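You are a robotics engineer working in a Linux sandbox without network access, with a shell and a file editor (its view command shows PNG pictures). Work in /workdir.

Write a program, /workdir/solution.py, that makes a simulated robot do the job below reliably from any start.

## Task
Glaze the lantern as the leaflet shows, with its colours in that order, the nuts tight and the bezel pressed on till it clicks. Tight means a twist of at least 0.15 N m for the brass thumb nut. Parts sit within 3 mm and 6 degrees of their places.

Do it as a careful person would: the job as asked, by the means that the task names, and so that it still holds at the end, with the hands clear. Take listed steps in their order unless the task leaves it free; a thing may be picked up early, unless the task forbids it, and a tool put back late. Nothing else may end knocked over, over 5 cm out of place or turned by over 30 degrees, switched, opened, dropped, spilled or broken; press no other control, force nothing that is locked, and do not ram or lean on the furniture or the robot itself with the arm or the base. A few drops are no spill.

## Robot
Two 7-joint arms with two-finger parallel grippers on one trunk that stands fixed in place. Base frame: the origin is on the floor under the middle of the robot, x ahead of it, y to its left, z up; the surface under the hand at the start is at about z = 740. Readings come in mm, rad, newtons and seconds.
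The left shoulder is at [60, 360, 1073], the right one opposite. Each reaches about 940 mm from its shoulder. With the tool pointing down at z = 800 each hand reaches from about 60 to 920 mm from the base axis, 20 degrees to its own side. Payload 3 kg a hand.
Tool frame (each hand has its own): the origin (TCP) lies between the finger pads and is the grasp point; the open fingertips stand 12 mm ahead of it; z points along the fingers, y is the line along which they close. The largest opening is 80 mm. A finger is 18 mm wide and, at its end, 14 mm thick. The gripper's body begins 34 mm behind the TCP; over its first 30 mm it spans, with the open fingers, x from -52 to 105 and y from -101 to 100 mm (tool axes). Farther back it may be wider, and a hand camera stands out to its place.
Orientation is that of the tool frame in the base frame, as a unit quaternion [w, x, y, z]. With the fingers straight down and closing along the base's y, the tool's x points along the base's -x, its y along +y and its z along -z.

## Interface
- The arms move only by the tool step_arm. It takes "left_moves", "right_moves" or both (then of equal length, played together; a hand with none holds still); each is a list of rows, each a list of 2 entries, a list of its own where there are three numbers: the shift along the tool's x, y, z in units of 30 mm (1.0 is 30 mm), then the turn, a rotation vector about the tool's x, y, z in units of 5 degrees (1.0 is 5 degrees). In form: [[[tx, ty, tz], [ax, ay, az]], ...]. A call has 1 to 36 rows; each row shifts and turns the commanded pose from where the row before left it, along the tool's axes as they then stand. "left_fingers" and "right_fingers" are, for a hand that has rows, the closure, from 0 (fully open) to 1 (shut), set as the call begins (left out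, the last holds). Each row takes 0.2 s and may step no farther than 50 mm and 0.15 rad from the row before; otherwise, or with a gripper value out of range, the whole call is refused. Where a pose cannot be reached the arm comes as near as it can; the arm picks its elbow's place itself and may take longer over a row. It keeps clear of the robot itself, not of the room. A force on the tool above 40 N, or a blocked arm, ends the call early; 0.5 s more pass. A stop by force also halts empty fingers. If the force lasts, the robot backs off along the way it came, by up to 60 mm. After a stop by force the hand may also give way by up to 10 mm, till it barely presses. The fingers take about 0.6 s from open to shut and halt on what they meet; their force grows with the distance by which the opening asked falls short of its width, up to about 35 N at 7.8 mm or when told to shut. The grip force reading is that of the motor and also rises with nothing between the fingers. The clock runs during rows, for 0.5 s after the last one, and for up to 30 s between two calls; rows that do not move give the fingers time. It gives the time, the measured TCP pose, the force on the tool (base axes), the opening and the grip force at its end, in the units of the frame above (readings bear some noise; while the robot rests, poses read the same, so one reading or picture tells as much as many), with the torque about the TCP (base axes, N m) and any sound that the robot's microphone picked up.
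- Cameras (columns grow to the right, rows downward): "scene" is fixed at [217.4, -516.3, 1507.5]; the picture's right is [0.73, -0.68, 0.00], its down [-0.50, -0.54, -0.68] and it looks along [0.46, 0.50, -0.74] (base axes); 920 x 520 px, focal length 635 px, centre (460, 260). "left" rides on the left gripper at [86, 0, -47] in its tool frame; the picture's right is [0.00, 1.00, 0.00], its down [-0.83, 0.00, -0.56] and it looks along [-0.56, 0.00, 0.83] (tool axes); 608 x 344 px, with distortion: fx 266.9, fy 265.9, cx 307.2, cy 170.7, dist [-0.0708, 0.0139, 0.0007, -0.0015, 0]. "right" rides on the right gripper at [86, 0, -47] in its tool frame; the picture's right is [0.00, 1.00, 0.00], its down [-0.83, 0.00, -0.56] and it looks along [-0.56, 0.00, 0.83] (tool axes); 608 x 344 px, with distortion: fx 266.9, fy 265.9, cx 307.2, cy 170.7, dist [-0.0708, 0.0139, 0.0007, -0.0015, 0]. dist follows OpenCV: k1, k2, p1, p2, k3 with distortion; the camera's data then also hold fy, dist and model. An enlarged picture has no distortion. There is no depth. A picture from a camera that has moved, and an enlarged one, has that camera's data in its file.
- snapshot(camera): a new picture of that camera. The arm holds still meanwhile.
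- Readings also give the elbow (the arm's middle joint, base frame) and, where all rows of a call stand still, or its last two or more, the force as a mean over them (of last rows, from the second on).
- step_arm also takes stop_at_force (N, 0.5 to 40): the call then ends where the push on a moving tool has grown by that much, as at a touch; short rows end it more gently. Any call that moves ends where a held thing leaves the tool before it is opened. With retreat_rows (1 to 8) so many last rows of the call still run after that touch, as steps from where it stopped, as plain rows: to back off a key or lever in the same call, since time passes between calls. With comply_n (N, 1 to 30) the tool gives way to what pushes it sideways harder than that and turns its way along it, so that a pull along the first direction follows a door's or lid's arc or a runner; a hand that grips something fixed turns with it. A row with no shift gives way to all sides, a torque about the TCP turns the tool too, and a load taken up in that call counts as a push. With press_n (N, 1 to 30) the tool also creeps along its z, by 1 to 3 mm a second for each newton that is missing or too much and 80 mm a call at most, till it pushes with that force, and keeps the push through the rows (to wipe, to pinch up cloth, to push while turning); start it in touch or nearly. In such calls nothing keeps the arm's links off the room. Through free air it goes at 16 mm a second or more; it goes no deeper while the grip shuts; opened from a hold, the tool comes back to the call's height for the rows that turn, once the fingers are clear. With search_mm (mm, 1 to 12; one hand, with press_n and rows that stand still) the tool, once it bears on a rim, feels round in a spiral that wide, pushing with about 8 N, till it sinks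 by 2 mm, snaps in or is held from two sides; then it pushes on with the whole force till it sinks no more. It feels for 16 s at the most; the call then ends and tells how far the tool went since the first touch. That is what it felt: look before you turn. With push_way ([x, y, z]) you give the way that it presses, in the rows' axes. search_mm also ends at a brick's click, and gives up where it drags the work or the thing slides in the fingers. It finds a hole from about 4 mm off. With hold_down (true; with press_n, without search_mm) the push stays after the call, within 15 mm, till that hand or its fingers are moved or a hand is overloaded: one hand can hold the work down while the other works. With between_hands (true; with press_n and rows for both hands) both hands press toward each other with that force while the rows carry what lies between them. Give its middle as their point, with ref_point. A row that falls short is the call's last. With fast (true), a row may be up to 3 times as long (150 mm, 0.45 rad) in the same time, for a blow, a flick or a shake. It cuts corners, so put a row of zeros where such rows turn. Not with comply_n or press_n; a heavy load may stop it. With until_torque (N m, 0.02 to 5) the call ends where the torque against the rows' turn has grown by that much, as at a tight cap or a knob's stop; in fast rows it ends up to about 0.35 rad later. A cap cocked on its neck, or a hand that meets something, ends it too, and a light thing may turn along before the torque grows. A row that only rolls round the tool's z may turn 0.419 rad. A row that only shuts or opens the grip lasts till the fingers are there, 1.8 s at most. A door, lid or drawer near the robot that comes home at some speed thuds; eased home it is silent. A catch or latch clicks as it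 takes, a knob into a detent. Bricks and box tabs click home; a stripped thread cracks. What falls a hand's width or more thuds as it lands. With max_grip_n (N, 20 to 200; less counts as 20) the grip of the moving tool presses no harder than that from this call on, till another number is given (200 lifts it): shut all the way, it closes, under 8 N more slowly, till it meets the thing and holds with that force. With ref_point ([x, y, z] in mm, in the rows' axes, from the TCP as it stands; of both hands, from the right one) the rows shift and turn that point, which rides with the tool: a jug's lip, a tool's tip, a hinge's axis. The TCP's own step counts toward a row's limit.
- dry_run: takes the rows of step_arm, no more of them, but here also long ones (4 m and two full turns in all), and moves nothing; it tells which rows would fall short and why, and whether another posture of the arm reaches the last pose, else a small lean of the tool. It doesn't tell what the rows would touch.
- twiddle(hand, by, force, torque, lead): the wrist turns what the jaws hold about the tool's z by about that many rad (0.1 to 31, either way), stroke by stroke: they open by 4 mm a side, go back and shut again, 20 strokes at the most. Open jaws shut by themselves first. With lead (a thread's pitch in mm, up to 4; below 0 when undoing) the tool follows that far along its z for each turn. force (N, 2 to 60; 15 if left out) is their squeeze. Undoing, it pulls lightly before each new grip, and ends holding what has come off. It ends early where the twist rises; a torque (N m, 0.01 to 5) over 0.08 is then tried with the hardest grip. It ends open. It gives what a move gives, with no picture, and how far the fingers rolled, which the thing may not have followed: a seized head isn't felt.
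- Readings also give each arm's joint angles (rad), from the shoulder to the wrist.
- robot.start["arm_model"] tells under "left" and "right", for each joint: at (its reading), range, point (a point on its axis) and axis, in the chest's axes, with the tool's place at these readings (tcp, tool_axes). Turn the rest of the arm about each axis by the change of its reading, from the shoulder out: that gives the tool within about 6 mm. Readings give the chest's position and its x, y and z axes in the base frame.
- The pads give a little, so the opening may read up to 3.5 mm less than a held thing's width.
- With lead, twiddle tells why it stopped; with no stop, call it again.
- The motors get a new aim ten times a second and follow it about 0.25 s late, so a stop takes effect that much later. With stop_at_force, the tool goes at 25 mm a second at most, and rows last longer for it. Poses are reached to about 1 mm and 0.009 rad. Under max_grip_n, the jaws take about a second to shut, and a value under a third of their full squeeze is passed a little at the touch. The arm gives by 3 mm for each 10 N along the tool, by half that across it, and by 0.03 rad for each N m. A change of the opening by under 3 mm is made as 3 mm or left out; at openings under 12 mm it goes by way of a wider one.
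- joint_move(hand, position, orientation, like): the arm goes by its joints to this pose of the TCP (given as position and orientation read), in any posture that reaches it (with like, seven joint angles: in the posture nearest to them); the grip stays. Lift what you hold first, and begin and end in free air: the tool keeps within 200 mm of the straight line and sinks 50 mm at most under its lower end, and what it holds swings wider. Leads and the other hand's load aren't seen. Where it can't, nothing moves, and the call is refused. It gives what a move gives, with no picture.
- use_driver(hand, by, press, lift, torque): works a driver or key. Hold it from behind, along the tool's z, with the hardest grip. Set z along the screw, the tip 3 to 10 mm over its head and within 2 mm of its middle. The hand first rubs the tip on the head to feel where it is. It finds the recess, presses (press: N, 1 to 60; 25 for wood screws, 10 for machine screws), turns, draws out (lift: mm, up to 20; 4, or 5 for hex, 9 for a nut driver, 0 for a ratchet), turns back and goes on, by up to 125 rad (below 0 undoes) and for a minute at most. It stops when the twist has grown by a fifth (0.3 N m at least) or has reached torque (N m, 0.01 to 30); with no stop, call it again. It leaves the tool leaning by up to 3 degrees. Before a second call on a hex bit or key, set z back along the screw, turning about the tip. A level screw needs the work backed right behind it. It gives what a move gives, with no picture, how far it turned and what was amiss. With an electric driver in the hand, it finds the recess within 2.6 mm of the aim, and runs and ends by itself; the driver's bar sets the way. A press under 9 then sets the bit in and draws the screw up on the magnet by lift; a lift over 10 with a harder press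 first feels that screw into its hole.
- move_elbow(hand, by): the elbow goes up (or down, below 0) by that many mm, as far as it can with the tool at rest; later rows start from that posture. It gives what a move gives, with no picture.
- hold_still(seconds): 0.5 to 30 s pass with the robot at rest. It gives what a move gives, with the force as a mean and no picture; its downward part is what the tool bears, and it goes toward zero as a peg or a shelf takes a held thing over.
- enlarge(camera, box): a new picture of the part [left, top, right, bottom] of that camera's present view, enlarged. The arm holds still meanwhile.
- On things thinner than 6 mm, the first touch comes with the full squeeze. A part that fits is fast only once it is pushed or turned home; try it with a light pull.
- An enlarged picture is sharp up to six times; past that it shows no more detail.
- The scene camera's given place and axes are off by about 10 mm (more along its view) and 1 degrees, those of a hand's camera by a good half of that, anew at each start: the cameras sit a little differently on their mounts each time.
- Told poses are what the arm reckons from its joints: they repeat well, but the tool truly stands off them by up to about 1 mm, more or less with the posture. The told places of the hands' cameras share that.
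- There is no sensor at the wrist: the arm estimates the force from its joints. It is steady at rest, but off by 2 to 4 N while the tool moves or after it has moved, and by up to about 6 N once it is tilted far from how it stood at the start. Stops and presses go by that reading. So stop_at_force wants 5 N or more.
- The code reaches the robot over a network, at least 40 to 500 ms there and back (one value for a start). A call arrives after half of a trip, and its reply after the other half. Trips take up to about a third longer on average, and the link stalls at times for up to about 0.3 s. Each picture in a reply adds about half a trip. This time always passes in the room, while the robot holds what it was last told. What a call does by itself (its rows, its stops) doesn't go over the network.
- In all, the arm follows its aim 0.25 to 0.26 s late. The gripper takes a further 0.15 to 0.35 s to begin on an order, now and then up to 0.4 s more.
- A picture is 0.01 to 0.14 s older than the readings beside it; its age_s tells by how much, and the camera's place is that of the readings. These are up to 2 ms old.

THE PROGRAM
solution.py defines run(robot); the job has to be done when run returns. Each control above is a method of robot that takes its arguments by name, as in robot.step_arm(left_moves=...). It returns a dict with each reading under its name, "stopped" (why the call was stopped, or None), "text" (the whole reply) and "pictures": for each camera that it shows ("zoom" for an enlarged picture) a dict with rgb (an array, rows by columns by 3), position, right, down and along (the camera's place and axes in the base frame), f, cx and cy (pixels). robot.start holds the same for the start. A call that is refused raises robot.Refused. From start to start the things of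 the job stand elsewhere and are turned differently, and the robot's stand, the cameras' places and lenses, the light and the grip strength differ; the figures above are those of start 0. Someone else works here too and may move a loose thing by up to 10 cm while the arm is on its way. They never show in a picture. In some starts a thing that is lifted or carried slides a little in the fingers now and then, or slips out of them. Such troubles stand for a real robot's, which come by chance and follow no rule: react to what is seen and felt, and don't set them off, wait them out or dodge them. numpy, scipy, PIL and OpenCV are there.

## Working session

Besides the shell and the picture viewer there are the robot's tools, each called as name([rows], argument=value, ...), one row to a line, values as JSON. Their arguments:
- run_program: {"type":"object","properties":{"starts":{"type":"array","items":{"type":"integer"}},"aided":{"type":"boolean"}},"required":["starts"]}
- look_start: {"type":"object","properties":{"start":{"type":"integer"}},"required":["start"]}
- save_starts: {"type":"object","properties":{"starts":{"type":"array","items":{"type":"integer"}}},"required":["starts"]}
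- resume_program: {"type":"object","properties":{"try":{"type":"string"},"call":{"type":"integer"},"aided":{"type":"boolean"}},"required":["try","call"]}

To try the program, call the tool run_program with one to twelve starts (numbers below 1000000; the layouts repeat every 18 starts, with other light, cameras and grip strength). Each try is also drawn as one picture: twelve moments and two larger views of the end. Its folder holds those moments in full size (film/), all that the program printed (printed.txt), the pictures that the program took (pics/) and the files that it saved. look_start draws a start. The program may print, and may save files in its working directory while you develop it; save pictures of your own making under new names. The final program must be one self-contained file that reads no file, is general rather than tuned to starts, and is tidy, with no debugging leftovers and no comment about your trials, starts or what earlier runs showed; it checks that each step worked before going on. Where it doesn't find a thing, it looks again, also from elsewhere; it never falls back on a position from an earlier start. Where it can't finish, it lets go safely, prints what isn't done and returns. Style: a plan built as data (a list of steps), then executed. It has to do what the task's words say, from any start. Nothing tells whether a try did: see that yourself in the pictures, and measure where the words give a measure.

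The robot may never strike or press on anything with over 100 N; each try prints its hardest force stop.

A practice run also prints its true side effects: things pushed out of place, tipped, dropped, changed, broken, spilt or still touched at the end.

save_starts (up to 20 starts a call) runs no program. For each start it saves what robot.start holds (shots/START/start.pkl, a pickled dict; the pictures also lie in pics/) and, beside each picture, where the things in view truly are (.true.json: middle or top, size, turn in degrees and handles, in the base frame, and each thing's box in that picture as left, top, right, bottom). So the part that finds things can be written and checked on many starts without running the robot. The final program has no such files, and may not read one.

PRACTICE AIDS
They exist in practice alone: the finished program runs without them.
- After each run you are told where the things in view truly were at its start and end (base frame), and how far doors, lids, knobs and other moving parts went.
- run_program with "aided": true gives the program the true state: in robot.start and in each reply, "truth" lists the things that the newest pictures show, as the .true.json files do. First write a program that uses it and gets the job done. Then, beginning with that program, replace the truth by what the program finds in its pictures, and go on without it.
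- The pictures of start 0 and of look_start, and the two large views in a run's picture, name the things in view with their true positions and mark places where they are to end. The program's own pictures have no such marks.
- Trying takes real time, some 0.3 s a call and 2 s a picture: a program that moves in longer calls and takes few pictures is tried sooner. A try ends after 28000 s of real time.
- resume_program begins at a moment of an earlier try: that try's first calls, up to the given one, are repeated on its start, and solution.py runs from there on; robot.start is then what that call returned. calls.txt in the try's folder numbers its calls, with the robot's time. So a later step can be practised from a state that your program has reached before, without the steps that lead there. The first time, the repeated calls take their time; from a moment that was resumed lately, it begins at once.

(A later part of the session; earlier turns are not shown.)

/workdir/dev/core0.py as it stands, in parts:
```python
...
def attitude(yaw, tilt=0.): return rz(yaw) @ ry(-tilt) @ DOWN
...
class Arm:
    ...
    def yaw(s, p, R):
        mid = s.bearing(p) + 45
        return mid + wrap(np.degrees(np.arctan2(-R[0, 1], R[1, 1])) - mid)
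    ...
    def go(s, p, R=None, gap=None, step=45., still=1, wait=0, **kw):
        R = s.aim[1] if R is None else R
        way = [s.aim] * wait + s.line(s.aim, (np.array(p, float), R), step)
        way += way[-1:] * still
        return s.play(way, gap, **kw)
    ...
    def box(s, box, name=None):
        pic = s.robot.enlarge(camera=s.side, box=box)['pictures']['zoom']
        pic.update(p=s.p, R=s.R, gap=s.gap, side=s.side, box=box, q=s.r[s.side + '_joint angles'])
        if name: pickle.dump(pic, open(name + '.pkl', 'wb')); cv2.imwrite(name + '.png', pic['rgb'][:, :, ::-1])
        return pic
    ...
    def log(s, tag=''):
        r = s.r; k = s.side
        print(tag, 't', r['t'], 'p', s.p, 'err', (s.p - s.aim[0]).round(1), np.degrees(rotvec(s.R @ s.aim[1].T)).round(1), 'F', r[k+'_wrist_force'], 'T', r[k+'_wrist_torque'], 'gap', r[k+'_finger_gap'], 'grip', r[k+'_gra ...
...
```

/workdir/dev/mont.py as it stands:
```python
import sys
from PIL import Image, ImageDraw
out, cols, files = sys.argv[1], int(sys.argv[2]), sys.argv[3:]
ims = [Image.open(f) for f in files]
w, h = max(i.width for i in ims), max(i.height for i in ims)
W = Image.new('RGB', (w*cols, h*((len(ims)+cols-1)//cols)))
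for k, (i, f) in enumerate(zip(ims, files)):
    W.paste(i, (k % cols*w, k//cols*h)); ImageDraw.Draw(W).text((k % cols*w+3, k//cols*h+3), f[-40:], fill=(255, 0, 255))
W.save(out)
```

View /tmp/m1.png

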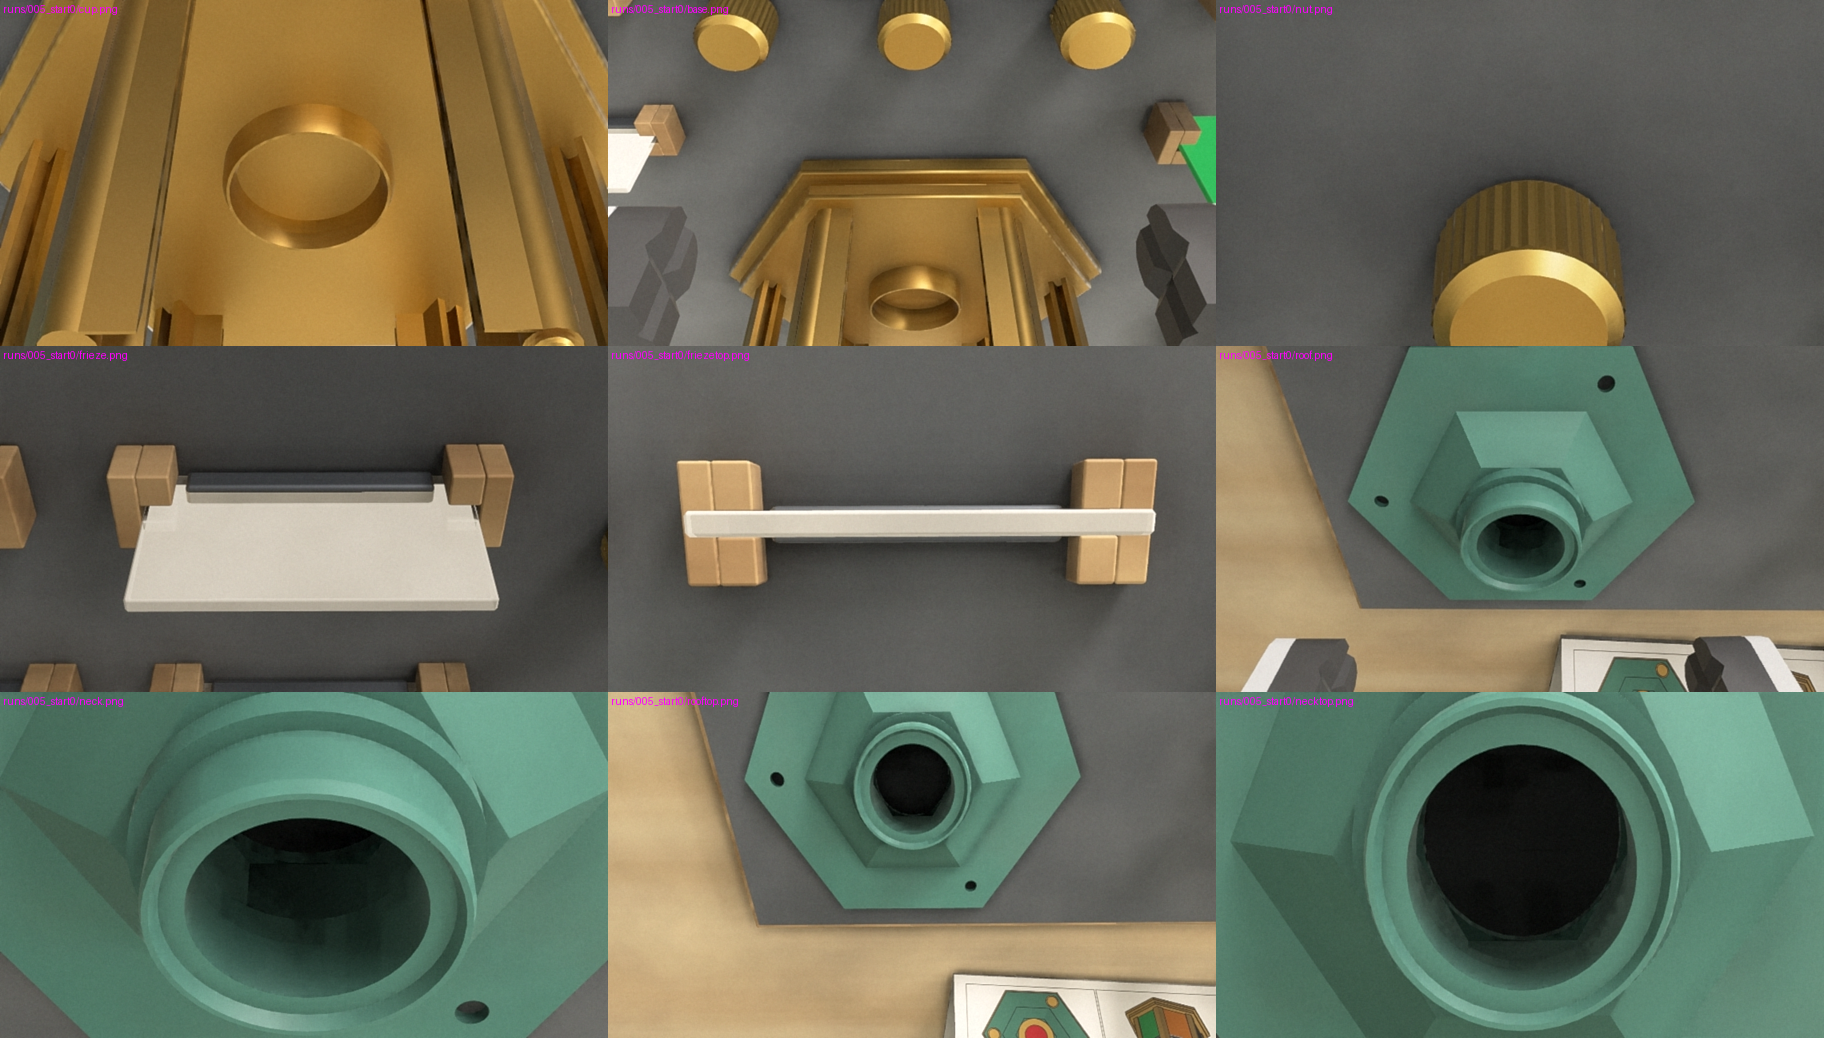

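View /tmp/m2.png

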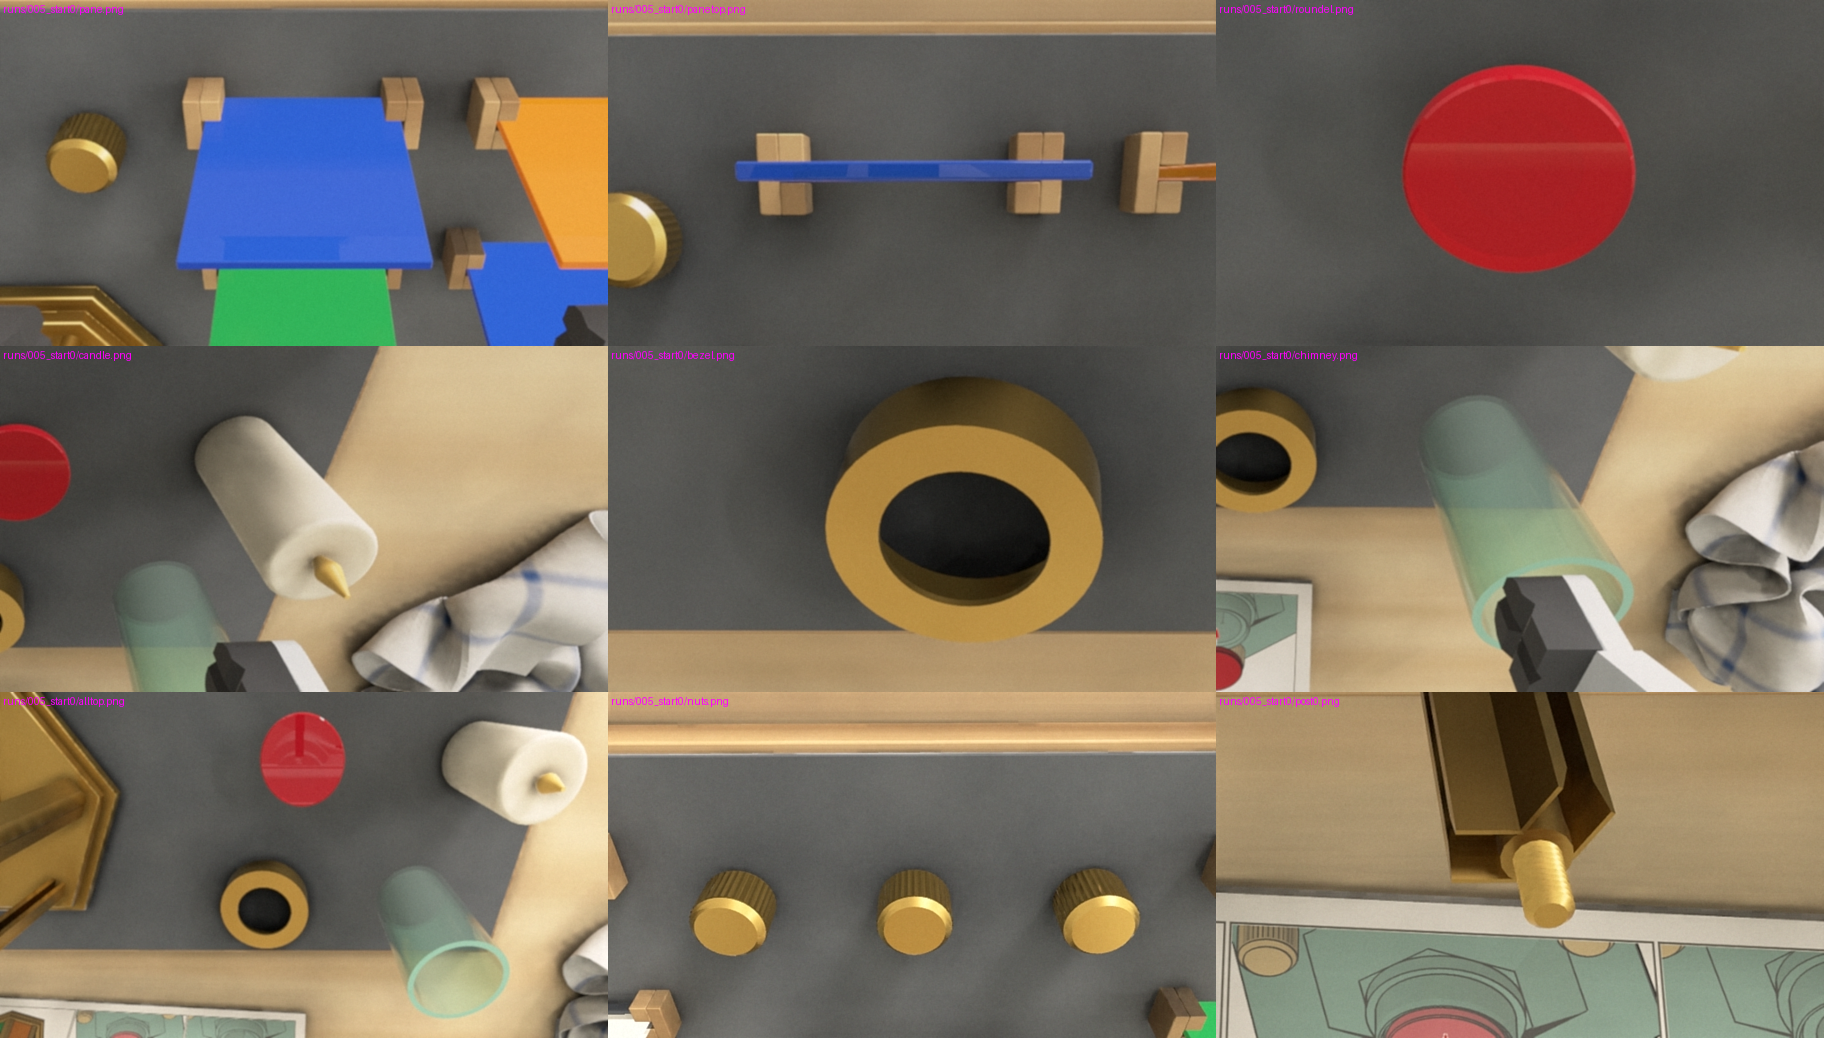

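```bash
cd /workdir; sed -i 's/mid = s.bearing(p) + 45$/mid = s.bearing(p) + (45 if s.side == "right" else -45)/' dev/core0.py
cat > dev/e8.py <<'EOF'
def run(robot):
    import sys
    sys.stdout = open('log.txt', 'w')
    L, A = Arm(robot, 'left'), Arm(robot, 'right')
    F = np.array([770., -100, 760])
    L.go([420, 450, 1050], attitude(0))
    R = attitude(90)
    P = F + [-165, 215, 67]
    A.go(P + [0, 0, 150], R, gap=24); A.log('over')
    A.go(P + [0, 0, 60], R); A.log('over'); A.box([152, 0, 456, 344], 'pre')
    A.go(P + [0, 0, 15], R); A.log('near')
    e = P + [0, 0, 15] - A.p
    A.go(P + e, R); A.log('at')
    off = P - A.p
    A.go(A.aim[0], gap=0, still=4); A.log('shut')
    A.go(A.aim[0] + [0, 0, 30], step=15); A.log('lift')
    A.go(A.aim[0] + [0, 0, 130]); A.log('lift'); A.box([152, 0, 456, 344], 'held')
    Q = F + [-60.62, 0, 120 + 67] - off
    A.go(Q + [0, 0, 30]); A.log('above')
    for k, dy in enumerate((0, .5, -.5, 1, -1, 1.5, -1.5, 2, -2)):
        A.go(Q + [0, dy, 30]); A.go(Q + [0, dy, 12]); 
        e = Q + [0, dy, 12] - A.p
        A.go(Q + [0, dy, 4] + e); print('---- dy', dy, 'now', (A.p - Q).round(2))
        if k == 0: A.box([228, 60, 380, 260], 'hover')
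        A.go(Q + [0, dy, -10] + e, step=2, stop_at_force=6); A.log('in'); print('   ', (A.p - Q).round(2))
        A.go(A.aim[0] + [0, 0, 25])
    A.go(Q + [0, 0, 30]); A.go(Q + [0, 0, 12]); e = Q + [0, 0, 12] - A.p
    A.go(Q + [0, 0, -20] + e, step=3, stop_at_force=8); A.log('in')
    A.go(Q + [0, 0, -60] + e, step=5, stop_at_force=8); A.log('in')
    A.go(Q + [0, 0, -106] + e, step=5, stop_at_force=8); A.log('in')
    A.box([0, 0, 608, 344], 'seated')
    A.go(A.aim[0], gap=14, still=4); A.log('open')
    A.go(A.aim[0] + [0, 0, 100]); A.log('up'); A.box([0, 0, 608, 344], 'after')
    sys.stdout.flush()
EOF
cat dev/core0.py dev/e8.py > solution.py
```

```text
(no output)
```

run_program(starts=[0], aided=true)

```text
start 0: the program ran to its end; ended at 85 s after 66 calls; force stops 0; side effects: none; picture: runs/010_start0/film.png
truly, at the start (base frame, mm): battery candle middle [750.0, 200.0, 805.0], turned 0.0 degrees; glass chimney middle [842.0, 180.0, 807.0], turned 0.0 degrees; orange lantern pane middle [670.0, 205.0, 795.0], turned -90.0 degrees; leaded frieze middle [670.0, -405.0, 775.0], turned -90.0 degrees; green lantern pane middle [670.0, 25.0, 795.0], turned -90.0 degrees; leaded frieze middle [670.0, -225.0, 775.0], turned -90.0 degrees; blue lantern pane middle [670.0, 115.0, 795.0], turned -90.0 degrees; leaded frieze middle [670.0, -315.0, 775.0], turned -90.0 degrees; orange lantern pane middle [605.0, 115.0, 795.0], turned -90.0 degrees; leaded frieze middle [605.0, -315.0, 775.0], turned -90.0 degrees; green lantern pane middle [605.0, 205.0, 795.0], turned -90.0 degrees; leaded frieze middle [605.0, -405.0, 775.0], turned -90.0 degrees; blue lantern pane middle [605.0, 25.0, 795.0], turned -90.0 degrees; leaded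 frieze middle [605.0, -225.0, 775.0], turned -90.0 degrees; lantern roof middle [798.0, -345.0, 779.0], turned -90.0 degrees; red glass roundel middle [750.0, 100.0, 780.0], turned 0.0 degrees
truly, at the end (base frame, mm): battery candle middle [750.0, 200.0, 805.0], turned 0.0 degrees; glass chimney middle [842.0, 180.0, 807.0], turned 0.0 degrees; orange lantern pane middle [670.0, 205.0, 795.0], turned -90.0 degrees; leaded frieze middle [670.0, -405.0, 775.0], turned -90.0 degrees; green lantern pane middle [670.0, 25.0, 795.0], turned -90.0 degrees; leaded frieze middle [670.0, -225.0, 775.0], turned -90.0 degrees; blue lantern pane middle [670.0, 115.0, 795.0], turned -90.0 degrees; leaded frieze middle [670.0, -315.0, 775.0], turned -90.0 degrees; orange lantern pane middle [710.0, -100.0, 809.0], turned -90.0 degrees; leaded frieze middle [605.0, -315.0, 775.0], turned -90.0 degrees; green lantern pane middle [605.0, 205.0, 795.0], turned -90.0 degrees; leaded frieze middle [605.0, -405.0, 775.0], turned -90.0 degrees; blue lantern pane middle [605.0, 25.0, 795.0], turned -90.0 degrees; leaded frieze middle [605.0, -225.0, 775.0], turned -90.0 degrees; lantern roof middle [798.0, -345.0, 779.0], turned -90.0 degrees; red glass roundel middle [750.0, 100.0, 780.0], turned 0.0 degrees
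```

```bash
cd /workdir; R=runs/010_start0; sed -e 's/ J \[[^]]*\]//' $R/log.txt; python3 dev/mont.py /tmp/m1.png 3 $R/pre.png $R/held.png $R/hover.png $R/seated.png $R/after.png
```

```text
over t 5.2 p [604.8 115.5 976.8] err [-0.2  0.5 -0.2] [0.  0.2 0.3] F [0.7, -1.5, -0.3] T [0.23, 0.2, 0.01] gap 23.8 grip 0.0 stop  []
over t 6.4 p [604.7 115.  887.7] err [-0.3  0.   0.7] [-0.  -0.   0.2] F [1.2, -1.1, -0.7] T [0.14, 0.25, 0.09] gap 23.8 grip 0.0 stop  []
near t 7.6 p [604.8 115.2 841.8] err [-0.2  0.2 -0.2] [0.  0.2 0.2] F [0.2, -0.6, -0.7] T [0.25, 0.09, 0.11] gap 23.8 grip 0.0 stop  []
at t 8.6 p [604.8 115.3 827.6] err [-0.4  0.5  0.4] [0.  0.2 0.2] F [0.4, -1.6, -0.8] T [0.25, 0.07, 0.01] gap 23.8 grip 0.1 stop  []
shut t 10.4 p [604.9 115.2 827.5] err [-0.3  0.4  0.3] [-0.  -0.   0.2] F [0.4, -1.6, -0.7] T [0.24, 0.08, 0.01] gap 2.3 grip 34.8 stop  []
lift t 11.6 p [605.2 115.  856.9] err [ 0.   0.2 -0.3] [0.  0.2 0.2] F [0.5, -0.6, -1.9] T [0.27, 0.12, -0.04] gap 2.3 grip 35.1 stop  []
lift t 13.0 p [604.7 115.1 987.3] err [-0.5  0.3  0.1] [0.  0.2 0.2] F [0.9, -1.6, -2.3] T [0.25, 0.33, 0.06] gap 2.3 grip 35.5 stop  []
above t 15.3 p [708.9 -99.7 977.3] err [-0.3  0.  -0.3] [-0.  -0.   0.1] F [-0.2, -0.5, -2.1] T [0.15, 0.06, 0.05] gap 2.3 grip 35.2 stop  []
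---- dy 0 now [0.02 0.1  4.  ]
in t 20.7 p [709.3 -99.6 937.8] err [ 0.1  0.3 -0. ] [0.  0.2 0.2] F [-0.3, -1.5, 0.3] T [0.17, -0.07, 0.13] gap 2.3 grip 35.2 stop  []
    [ 0.12  0.1  -9.8 ]
---- dy 0.5 now [-0.08  0.8   3.4 ]
in t 26.9 p [709.2 -99.2 937.2] err [-0.2  0.3 -0.1] [-0.  -0.   0.2] F [0.3, -0.7, -0.6] T [0.19, 0.31, -0.08] gap 2.3 grip 35.0 stop  []
    [  0.02   0.5  -10.4 ]
---- dy -0.5 now [-0.28 -0.5   3.4 ]
in t 33.1 p [ 709.2 -100.5  936.7] err [-0.4 -0.1 -0.5] [0.1 0.1 0.2] F [1.1, -1.8, -1.1] T [0.15, 0.07, 0.11] gap 2.3 grip 34.6 stop  []
    [  0.02  -0.8  -10.9 ]
---- dy 1 now [-0.38  1.4   4.3 ]
in t 39.3 p [709.3 -99.  937.6] err [-0.1 -0.3  0. ] [-0.2  0.1  0.2] F [1.1, -3.2, -0.8] T [0.08, 0.18, -0.03] gap 2.3 grip 35.1 stop  []
    [  0.12   0.7  -10.  ]
---- dy -1 now [-0.58 -0.4   3.4 ]
in t 45.5 p [ 708.8 -100.1  936.8] err [-0.1  0.7 -0.4] [0.  0.2 0.2] F [0.6, -2.0, 0.5] T [0.25, 0.16, 0.03] gap 2.3 grip 34.8 stop  []
    [ -0.38  -0.4  -10.8 ]
---- dy 1.5 now [0.32 2.1  4.2 ]
in t 51.6 p [709.6 -97.7 943.6] err [0. 0. 0.] [0. 0. 0.] F [0.0, -1.4, -0.4] T [0.35, 0.01, 0.0] gap 2.3 grip 34.8 stop stopped in row 7 (right hand): the force on the tool changed by as much as was asked; the  []
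    [ 0.42  2.   -4.  ]
---- dy -1.5 now [-0.08 -0.6   3.8 ]
in t 57.8 p [ 709.2 -100.4  937.6] err [-0.6 -0.2 -0.2] [0. 0. 0.] F [-0.4, -0.9, -0.3] T [0.26, 0.11, 0.06] gap 2.3 grip 35.1 stop  []
    [  0.02  -0.7  -10.  ]
---- dy 2 now [0.22 2.1  4.1 ]
in t 63.6 p [709.7 -97.6 943.5] err [0. 0. 0.] [0. 0. 0.] F [0.1, -0.8, 0.6] T [0.15, 0.18, 0.05] gap 2.3 grip 34.8 stop stopped in row 6 (right hand): the force on the tool changed by as much as was asked; the  []
    [ 0.52  2.1  -4.1 ]
---- dy -2 now [-0.08 -2.1   4.1 ]
in t 69.9 p [ 709.4 -101.9  943.3] err [0. 0. 0.] [0. 0. 0.] F [-0.3, -0.6, 0.8] T [0.13, 0.06, -0.02] gap 2.3 grip 35.0 stop stopped in row 8 (right hand): the force on the tool changed by as much as was asked; the  []
    [ 0.22 -2.2  -4.3 ]
in t 75.9 p [709.4 -99.9 926.5] err [ 0.3 -0.4 -0.6] [-0. -0. -0.] F [1.2, -0.8, 0.3] T [0.1, 0.27, 0.16] gap 2.3 grip 35.2 stop  []
in t 78.3 p [709.1 -99.5 886.8] err [ 0.   0.  -0.3] [-0. -0.  0.] F [0.6, -1.0, 0.1] T [0.11, 0.05, 0.08] gap 2.3 grip 34.9 stop  []
in t 81.2 p [709.3 -99.6 841.5] err [ 0.2 -0.1  0.4] [ 0.1 -0.1  0. ] F [0.6, -0.2, 1.7] T [0.26, 0.08, 0.12] gap 2.3 grip 35.0 stop  []
open t 83.1 p [709.3 -99.6 840.6] err [ 0.2 -0.1 -0.5] [ 0.1 -0.1  0. ] F [0.6, 0.4, 0.6] T [0.12, 0.16, 0.1] gap 14.2 grip 0.0 stop  []
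up t 84.5 p [ 709.  -100.2  940.8] err [-0.1 -0.7 -0.3] [ 0.1 -0.1 -0.1] F [-0.3, 0.8, -0.9] T [0.06, 0.23, -0.01] gap 14.2 grip 0.2 stop  []
```

View /tmp/m1.png

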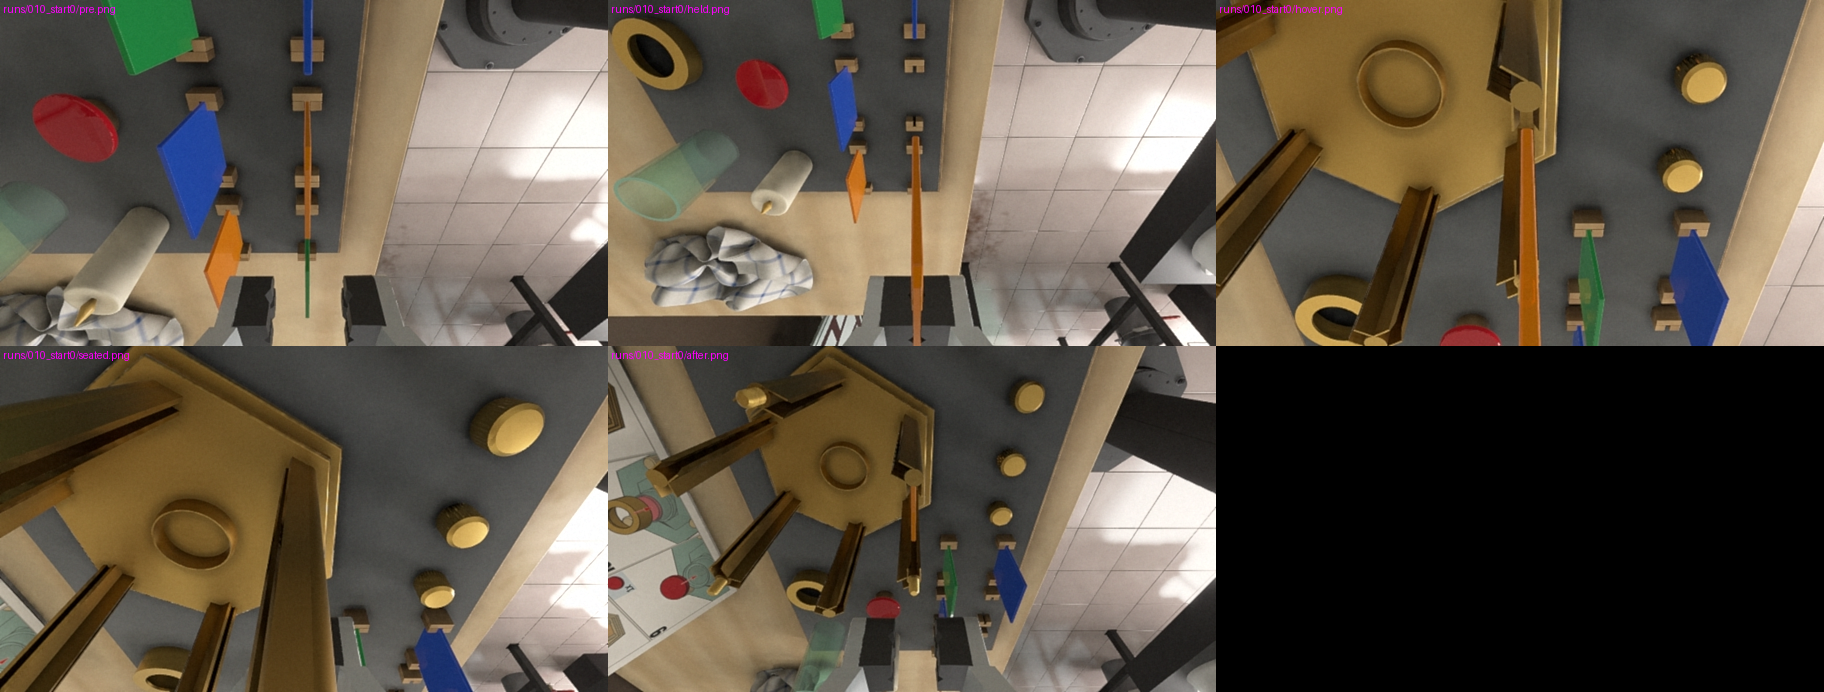

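```bash
cd /workdir
cat > dev/meas.py <<'EOF'
"""measure shapes: multi-view edge fit with free shape numbers"""
import numpy as np, cv2, pickle, sys
from scipy.spatial.transform import Rotation as Rot
from scipy.spatial import ConvexHull
from scipy.ndimage import map_coordinates
from scipy.optimize import least_squares
def load(f, side=None):
    p = pickle.load(open(f, 'rb')); p['side'] = p.get('side', side); p['name'] = f
    p['img'] = cv2.GaussianBlur(p['rgb'].astype(np.float32), (0, 0), .8); return p
def cam(pic, c):
    C = np.array([pic['right'], pic['down'], pic['along']])
    return pic['position'] + C.T @ c[:3], Rot.from_rotvec(np.radians(c[3:])).as_matrix() @ C
def proj(pic, P, c):
    o, C = cam(pic, c); d = (P - o) @ C.T
    return np.c_[pic['cx'] + pic['f']*d[:,0]/d[:,2], pic['cy'] + pic['f']*d[:,1]/d[:,2]] - .5
def ring(r, z, n=48, a0=0):
    a = np.radians(a0) + np.arange(n)*2*np.pi/n; return np.c_[r*np.cos(a), r*np.sin(a), np.full(n, z)]
def lathe(*prof, n=48, a0=0): return np.vstack([ring(r, z, n, a0) for r, z in prof])
def box(x, y, z0, z1): return np.array([[a, b, c] for a in (-x, x) for b in (-y, y) for c in (z0, z1)], float)
def rz(d): return Rot.from_euler('z', d, degrees=True).as_matrix()
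def hits(o, D, V, tmax):
    E = ConvexHull(V).equations
    a = D @ E[:, :3].T; b = -(E[:, :3] @ o + E[:, 3])
    with np.errstate(all='ignore'): t = b / a
    lo = np.where(a < 0, t, 0).max(1); hi = np.minimum(np.where(a > 0, t, 1e9).min(1), tmax)
    return lo < hi
def marks(pic, c, things, k, span, extra=()):
    """things[k] = dict(solids, rims, w) in world coordinates"""
    T = things[k]; o, C = cam(pic, c); out = []
    items = [('s', i, V) for i, V in enumerate(T.get('solids', []))] + [('r', i, V) for i, (V, w) in enumerate(T.get('rims', []))]
    for kind, i, V in items:
        if ((V - o) @ C[2]).min() < 20: continue
        uv = proj(pic, V, c)
        if uv[:,0].max() < 0 or uv[:,0].min() > 608 or uv[:,1].max() < 0 or uv[:,1].min() > 346: continue
        h = cv2.convexHull(uv.astype(np.float32), returnPoints=False)[:, 0]
        a, b = h, np.roll(h, -1); L = np.linalg.norm(uv[b] - uv[a], axis=1); cum = np.r_[0, np.cumsum(L)]
        s = np.arange(2, cum[-1], 4.); e = np.searchsorted(cum, s) - 1; t = (s - cum[e]) / L[e]
        a, b = a[e], b[e]; d = (uv[b] - uv[a]) / L[e, None]; n = np.c_[d[:,1], -d[:,0]]
        P = V[a] + t[:, None]*(V[b] - V[a]); q = proj(pic, P, c)
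        ok = (q[:,0] > span+3) & (q[:,0] < 604-span) & (q[:,1] > span+3) & (q[:,1] < 342-span)
        qq = q + (2.5*n if kind == 's' else 0) + .5
        D = (np.c_[(qq - [pic['cx'], pic['cy']]) / pic['f'], np.ones(len(q))] @ C) * ((P - o) @ C[2])[:, None]
        for m, U in enumerate(list(things) + list(extra)):
            for j, W in enumerate(U.get('solids', []) + U.get('hide', [])):
                if not ok.any(): break
                if m == k and kind == 's' and j == i: continue
                ok[ok] &= ~hits(o, D[ok], W, 1e9 if m == k and kind == 's' else .99)
        if not ok.any(): continue
        a, b, t, n, q = a[ok], b[ok], t[ok], n[ok], q[ok]
        w = T['w'] if kind == 's' else T['rims'][i][1]
        ss = np.arange(-span-1, span+1.01, .5); X = q[:, None] + ss[None, :, None]*n[:, None]
        prof = np.stack([map_coordinates(pic['img'][..., ch], [X[...,1], X[...,0]], order=1) for ch in range(3)], -1)
        g = prof[:, :-2] - prof[:, 2:]
        g = np.linalg.norm(g, axis=2) if w is None else g @ np.array(w, float)
        j = (g * np.exp(-.5*(ss[1:-1]/span)**2))[:, 1:-1].argmax(1) + 1; r = np.arange(len(j))
        g0, g1, g2 = g[r, j-1], g[r, j], g[r, j+1]
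        good = (g1 > 4) & (g1 >= g0) & (g1 >= g2)
        off = ss[1:-1][j] + .25*(g2 - g0)/np.maximum(2*g1 - g0 - g2, 1e-6)
        out.append(dict(pic=pic, k=k, kind=kind, i=i, a=a[good], b=b[good], t=t[good], n=n[good], uv=(q + off[:, None]*n)[good], q=q, w=np.minimum(g1[good]/15, 1)))
    return out
def hand(pic):
    if 'p' not in pic: return []
    g = pic['gap']/2
    return [dict(solids=[(box(10, 13, -34, 13.5) + [0, s*(g+12), 0]) @ pic['R'].T + pic['p'] for s in (-1, 1)])]
def solve(pics, model, x0, sig, cal, free_cal=(), spans=(10, 6, 4, 3, 2.5, 2.5), show=None):
    names = [n for n in x0 if sig.get(n)]; x = dict(x0); cal = {k: np.array(v, float) for k, v in cal.items()}; cal0 = {k: v.copy() for k, v in cal.items()}
    def unpack(v):
        y = dict(x); y.update(zip(names, v)); c = dict(cal)
        for i, s in enumerate(free_cal): c[s] = v[len(names)+6*i:len(names)+6*i+6]
        return y, c
    v = np.r_[[x[n] for n in names], *[cal[s] for s in free_cal]]; v0 = v.copy()
    sg = np.r_[[sig[n] for n in names], *[[4, 4, 4, 1, 1, 1] for s in free_cal]]
    for span in spans:
        y, c = unpack(v); things = model(y)
        M = [m for p in pics for k in range(len(things)) if things[k].get('w') is not None or things[k].get('rims') for m in marks(p, c[p['side']], things, k, span, hand(p)) if m['kind'] == 'r' or things[k].get('w') is not None] if False else \
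            [m for p in pics for k in range(len(things)) if not things[k].get('skip') for m in marks(p, c[p['side']], things, k, span, hand(p))]
        def res(v):
            y, c = unpack(v); th = model(y); out = []; cams = {}
            for m in M:
                V = th[m['k']]['solids'][m['i']] if m['kind'] == 's' else th[m['k']]['rims'][m['i']][0]
                P = V[m['a']] + m['t'][:, None]*(V[m['b']] - V[m['a']]); pic = m['pic']
                if id(pic) not in cams: cams[id(pic)] = cam(pic, c[pic['side']])
                o, C = cams[id(pic)]; d = (P - o) @ C.T
                out.append((((d[:, :2]/d[:, 2:]*pic['f'] + [pic['cx']-.5, pic['cy']-.5]) - m['uv'])*m['n']).sum(1))
            return np.concatenate(out)
        W = np.concatenate([m['w'] for m in M]); r = res(v)
        J = np.array([(res(v + 1e-3*e) - r)/1e-3 for e in np.eye(len(v))]).T; dv = np.zeros(len(v))
        for it in range(8):
            w = W / (1 + ((r + J @ dv)/(span/4))**2) / 8
            H = J.T @ (J*w[:, None]) + np.diag(1/sg**2)
            dv = -np.linalg.solve(H, J.T @ (w*r) + (v - v0)/sg**2)
        v = v + dv
    y, c = unpack(v); sd = np.sqrt(np.diag(np.linalg.inv(H)))
    print('n', len(r), 'med', np.median(np.abs(r + J @ dv)).round(2))
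    print('  '.join(f'{n}={y[n]:.2f}±{s:.2f}' for n, s in zip(names, sd)))
    for i, s in enumerate(free_cal): print(s, c[s].round(3).tolist(), sd[len(names)+6*i:][:6].round(2))
    if show:
        ims = []
        for p in pics:
            im = p['rgb'][:, :, ::-1].copy()
            for m in M:
                if m['pic'] is p:
                    for q in m['q']: cv2.circle(im, tuple(np.round(q).astype(int)), 0, (255, 0, 255), -1)
            cv2.putText(im, p['name'][-24:], (4, 12), 0, .4, (0, 255, 255)); ims.append(im)
        ims = ims[:12]
        while len(ims) % 3: ims.append(0*ims[0])
        cv2.imwrite(show, np.vstack([np.hstack(ims[i:i+3]) for i in range(0, len(ims), 3)]))
    return y, c
BRASS, BLUE, GREEN, RED, WHITE = (1, 0, -1), (-1, 0, 1), (-.5, 1, -.5), (1, -1, 0), (0, 0, 1)
EOF
cat > dev/m1.py <<'EOF'
from meas import *
import glob
F = np.array([770., -100, 760])
R5 = 'runs/005_start0/'
pics = [load(R5+n+'.pkl', 'right') for n in 'top base nuts frieze friezetop cup'.split()] + [load(R5+n+'.pkl', 'left') for n in 'pane panetop roundel alltop candle'.split()]
pics += [load(f'runs/007_start0/v{k}.pkl', 'right') for k in range(7)] + [load(f'runs/009_start0/{n}.pkl') for n in 'survey surveyL surveyR'.split() + [f'right{k}' for k in range(7)] + [f'left{k}' for k in range(6)]]
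pics += [load('runs/010_start0/pre.pkl')]
print([k for k in pics[0]])
def model(y):
    T = []
    for x, cols in ((-165, (BLUE, RED, GREEN)), (-100, (GREEN, BLUE, RED))):
        for yy, w in zip((125, 215, 305), cols):
            T.append(dict(solids=[box(y['pt'], y['pw'], 0, y['ph']) + F + [x, yy, 0]], w=w))
            T.append(dict(solids=[box(y['ft'], y['fw'], 13, y['fh']) + F + [x, -yy, 0]], hide=[box(3, 31, 0, 13.5) + F + [x, -yy, 0]], w=WHITE))
            T.append(dict(solids=[box(8, 6, 0, 12) + F + [x, s*yy + e*30, 0] for s in (1, -1) for e in (1, -1)], skip=1))
    T.append(dict(solids=[lathe((y['rr'], y['rz0']), (y['rr'], y['rz1'])) + F + [-20, 200, 0]], w=RED))
    for yy in (-55, 0, 55): T.append(dict(solids=[lathe((y['nr'], 0), (y['nr'], y['nh1']), (y['nr2'], y['nh'])) + F + [y['nx'], yy, 0]], w=BRASS))
    S = [lathe((y['b0'], 0), (y['b0'], y['bh0']), n=6, a0=30), lathe((y['b1'], 0), (y['b1'], 14), n=6, a0=30)]
    H = []
    for k in range(6):
        a = np.radians(30 + 60*k); c = y['R']*np.array([np.cos(a), np.sin(a), 0])
        H.append(lathe((12, 14), (12, 116), n=8) + c + F)
        if k % 2 == 0: H.append(lathe((4, 116), (4, 130), n=8) + c + F)
    T.append(dict(solids=[s + F for s in S], hide=H, w=BRASS))
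    return T
x0 = dict(pt=1.5, pw=30, ph=70, ft=1.5, fw=30, fh=30, rr=22.5, rz0=18, rz1=23, nr=11, nh1=13, nr2=9.3, nh=15, nx=-150, b0=88, bh0=8, b1=82, R=70)
sig = {k: 2 for k in x0}; sig['R'] = 0
y, c = solve(pics, model, x0, sig, dict(right=[-.5, 1.5, 0, -.3, 0, -.37], left=np.zeros(6)), ('right', 'left'), spans=(14, 10, 6, 4, 3, 2.5, 2.5), show='/tmp/a.png')
EOF
time PYTHONPATH=dev python3 dev/m1.py
```

```text
Traceback (most recent call last):
  File "/workdir/dev/m1.py", line 1, in <module>
    from meas import *
  File "/workdir/dev/meas.py", line 2, in <module>
    import numpy as np, cv2, pickle, sys
ModuleNotFoundError: No module named 'cv2'

real	0m0.223s
user	0m0.229s
sys	0m0.026s
```

View /tmp/a.png

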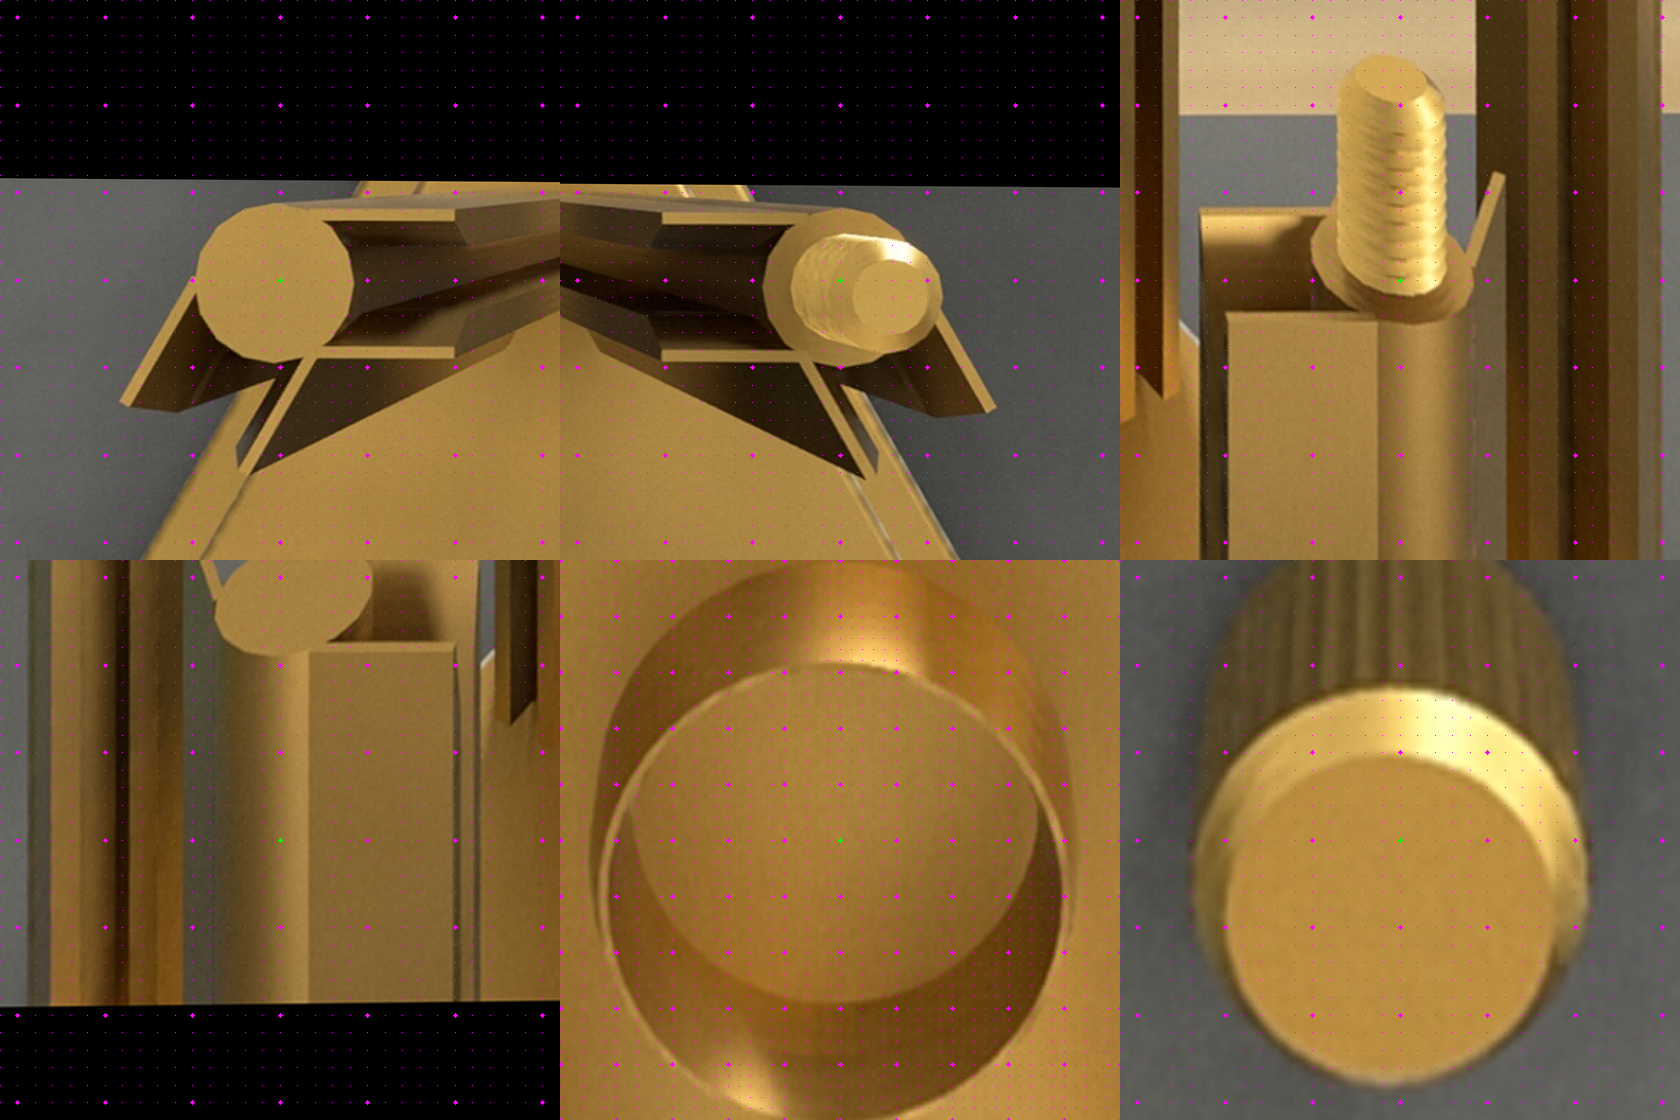

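```bash
cd /workdir; time python3 dev/m1.py
```

```text
['position', 'right', 'down', 'along', 'f', 'cx', 'cy', 'age_s', 'rgb', 'tcp', 'R', 'side', 'name', 'img']
n 5213 med 0.32
pt=1.49±0.05  pw=29.82±0.08  ph=69.32±0.22  ft=1.59±0.08  fw=30.62±0.14  fh=29.66±0.16  rr=22.54±0.10  rz0=18.42±0.31  rz1=22.11±0.26  nr=10.92±0.10  nh1=13.93±0.47  nr2=9.64±0.80  nh=15.92±0.94  nx=-149.83±0.11  b0=89.30±0.12  bh0=6.75±0.36  b1=84.22±0.22
right [-0.398, -2.5, 7.16, -0.013, -0.041, -0.122] [0.14 0.12 0.15 0.03 0.03 0.02]
left [-0.135, 4.132, -3.655, -0.4, -0.155, 0.199] [0.21 0.25 0.24 0.07 0.05 0.04]
real	0m25.105s
user	0m24.709s
sys	0m0.499s
```

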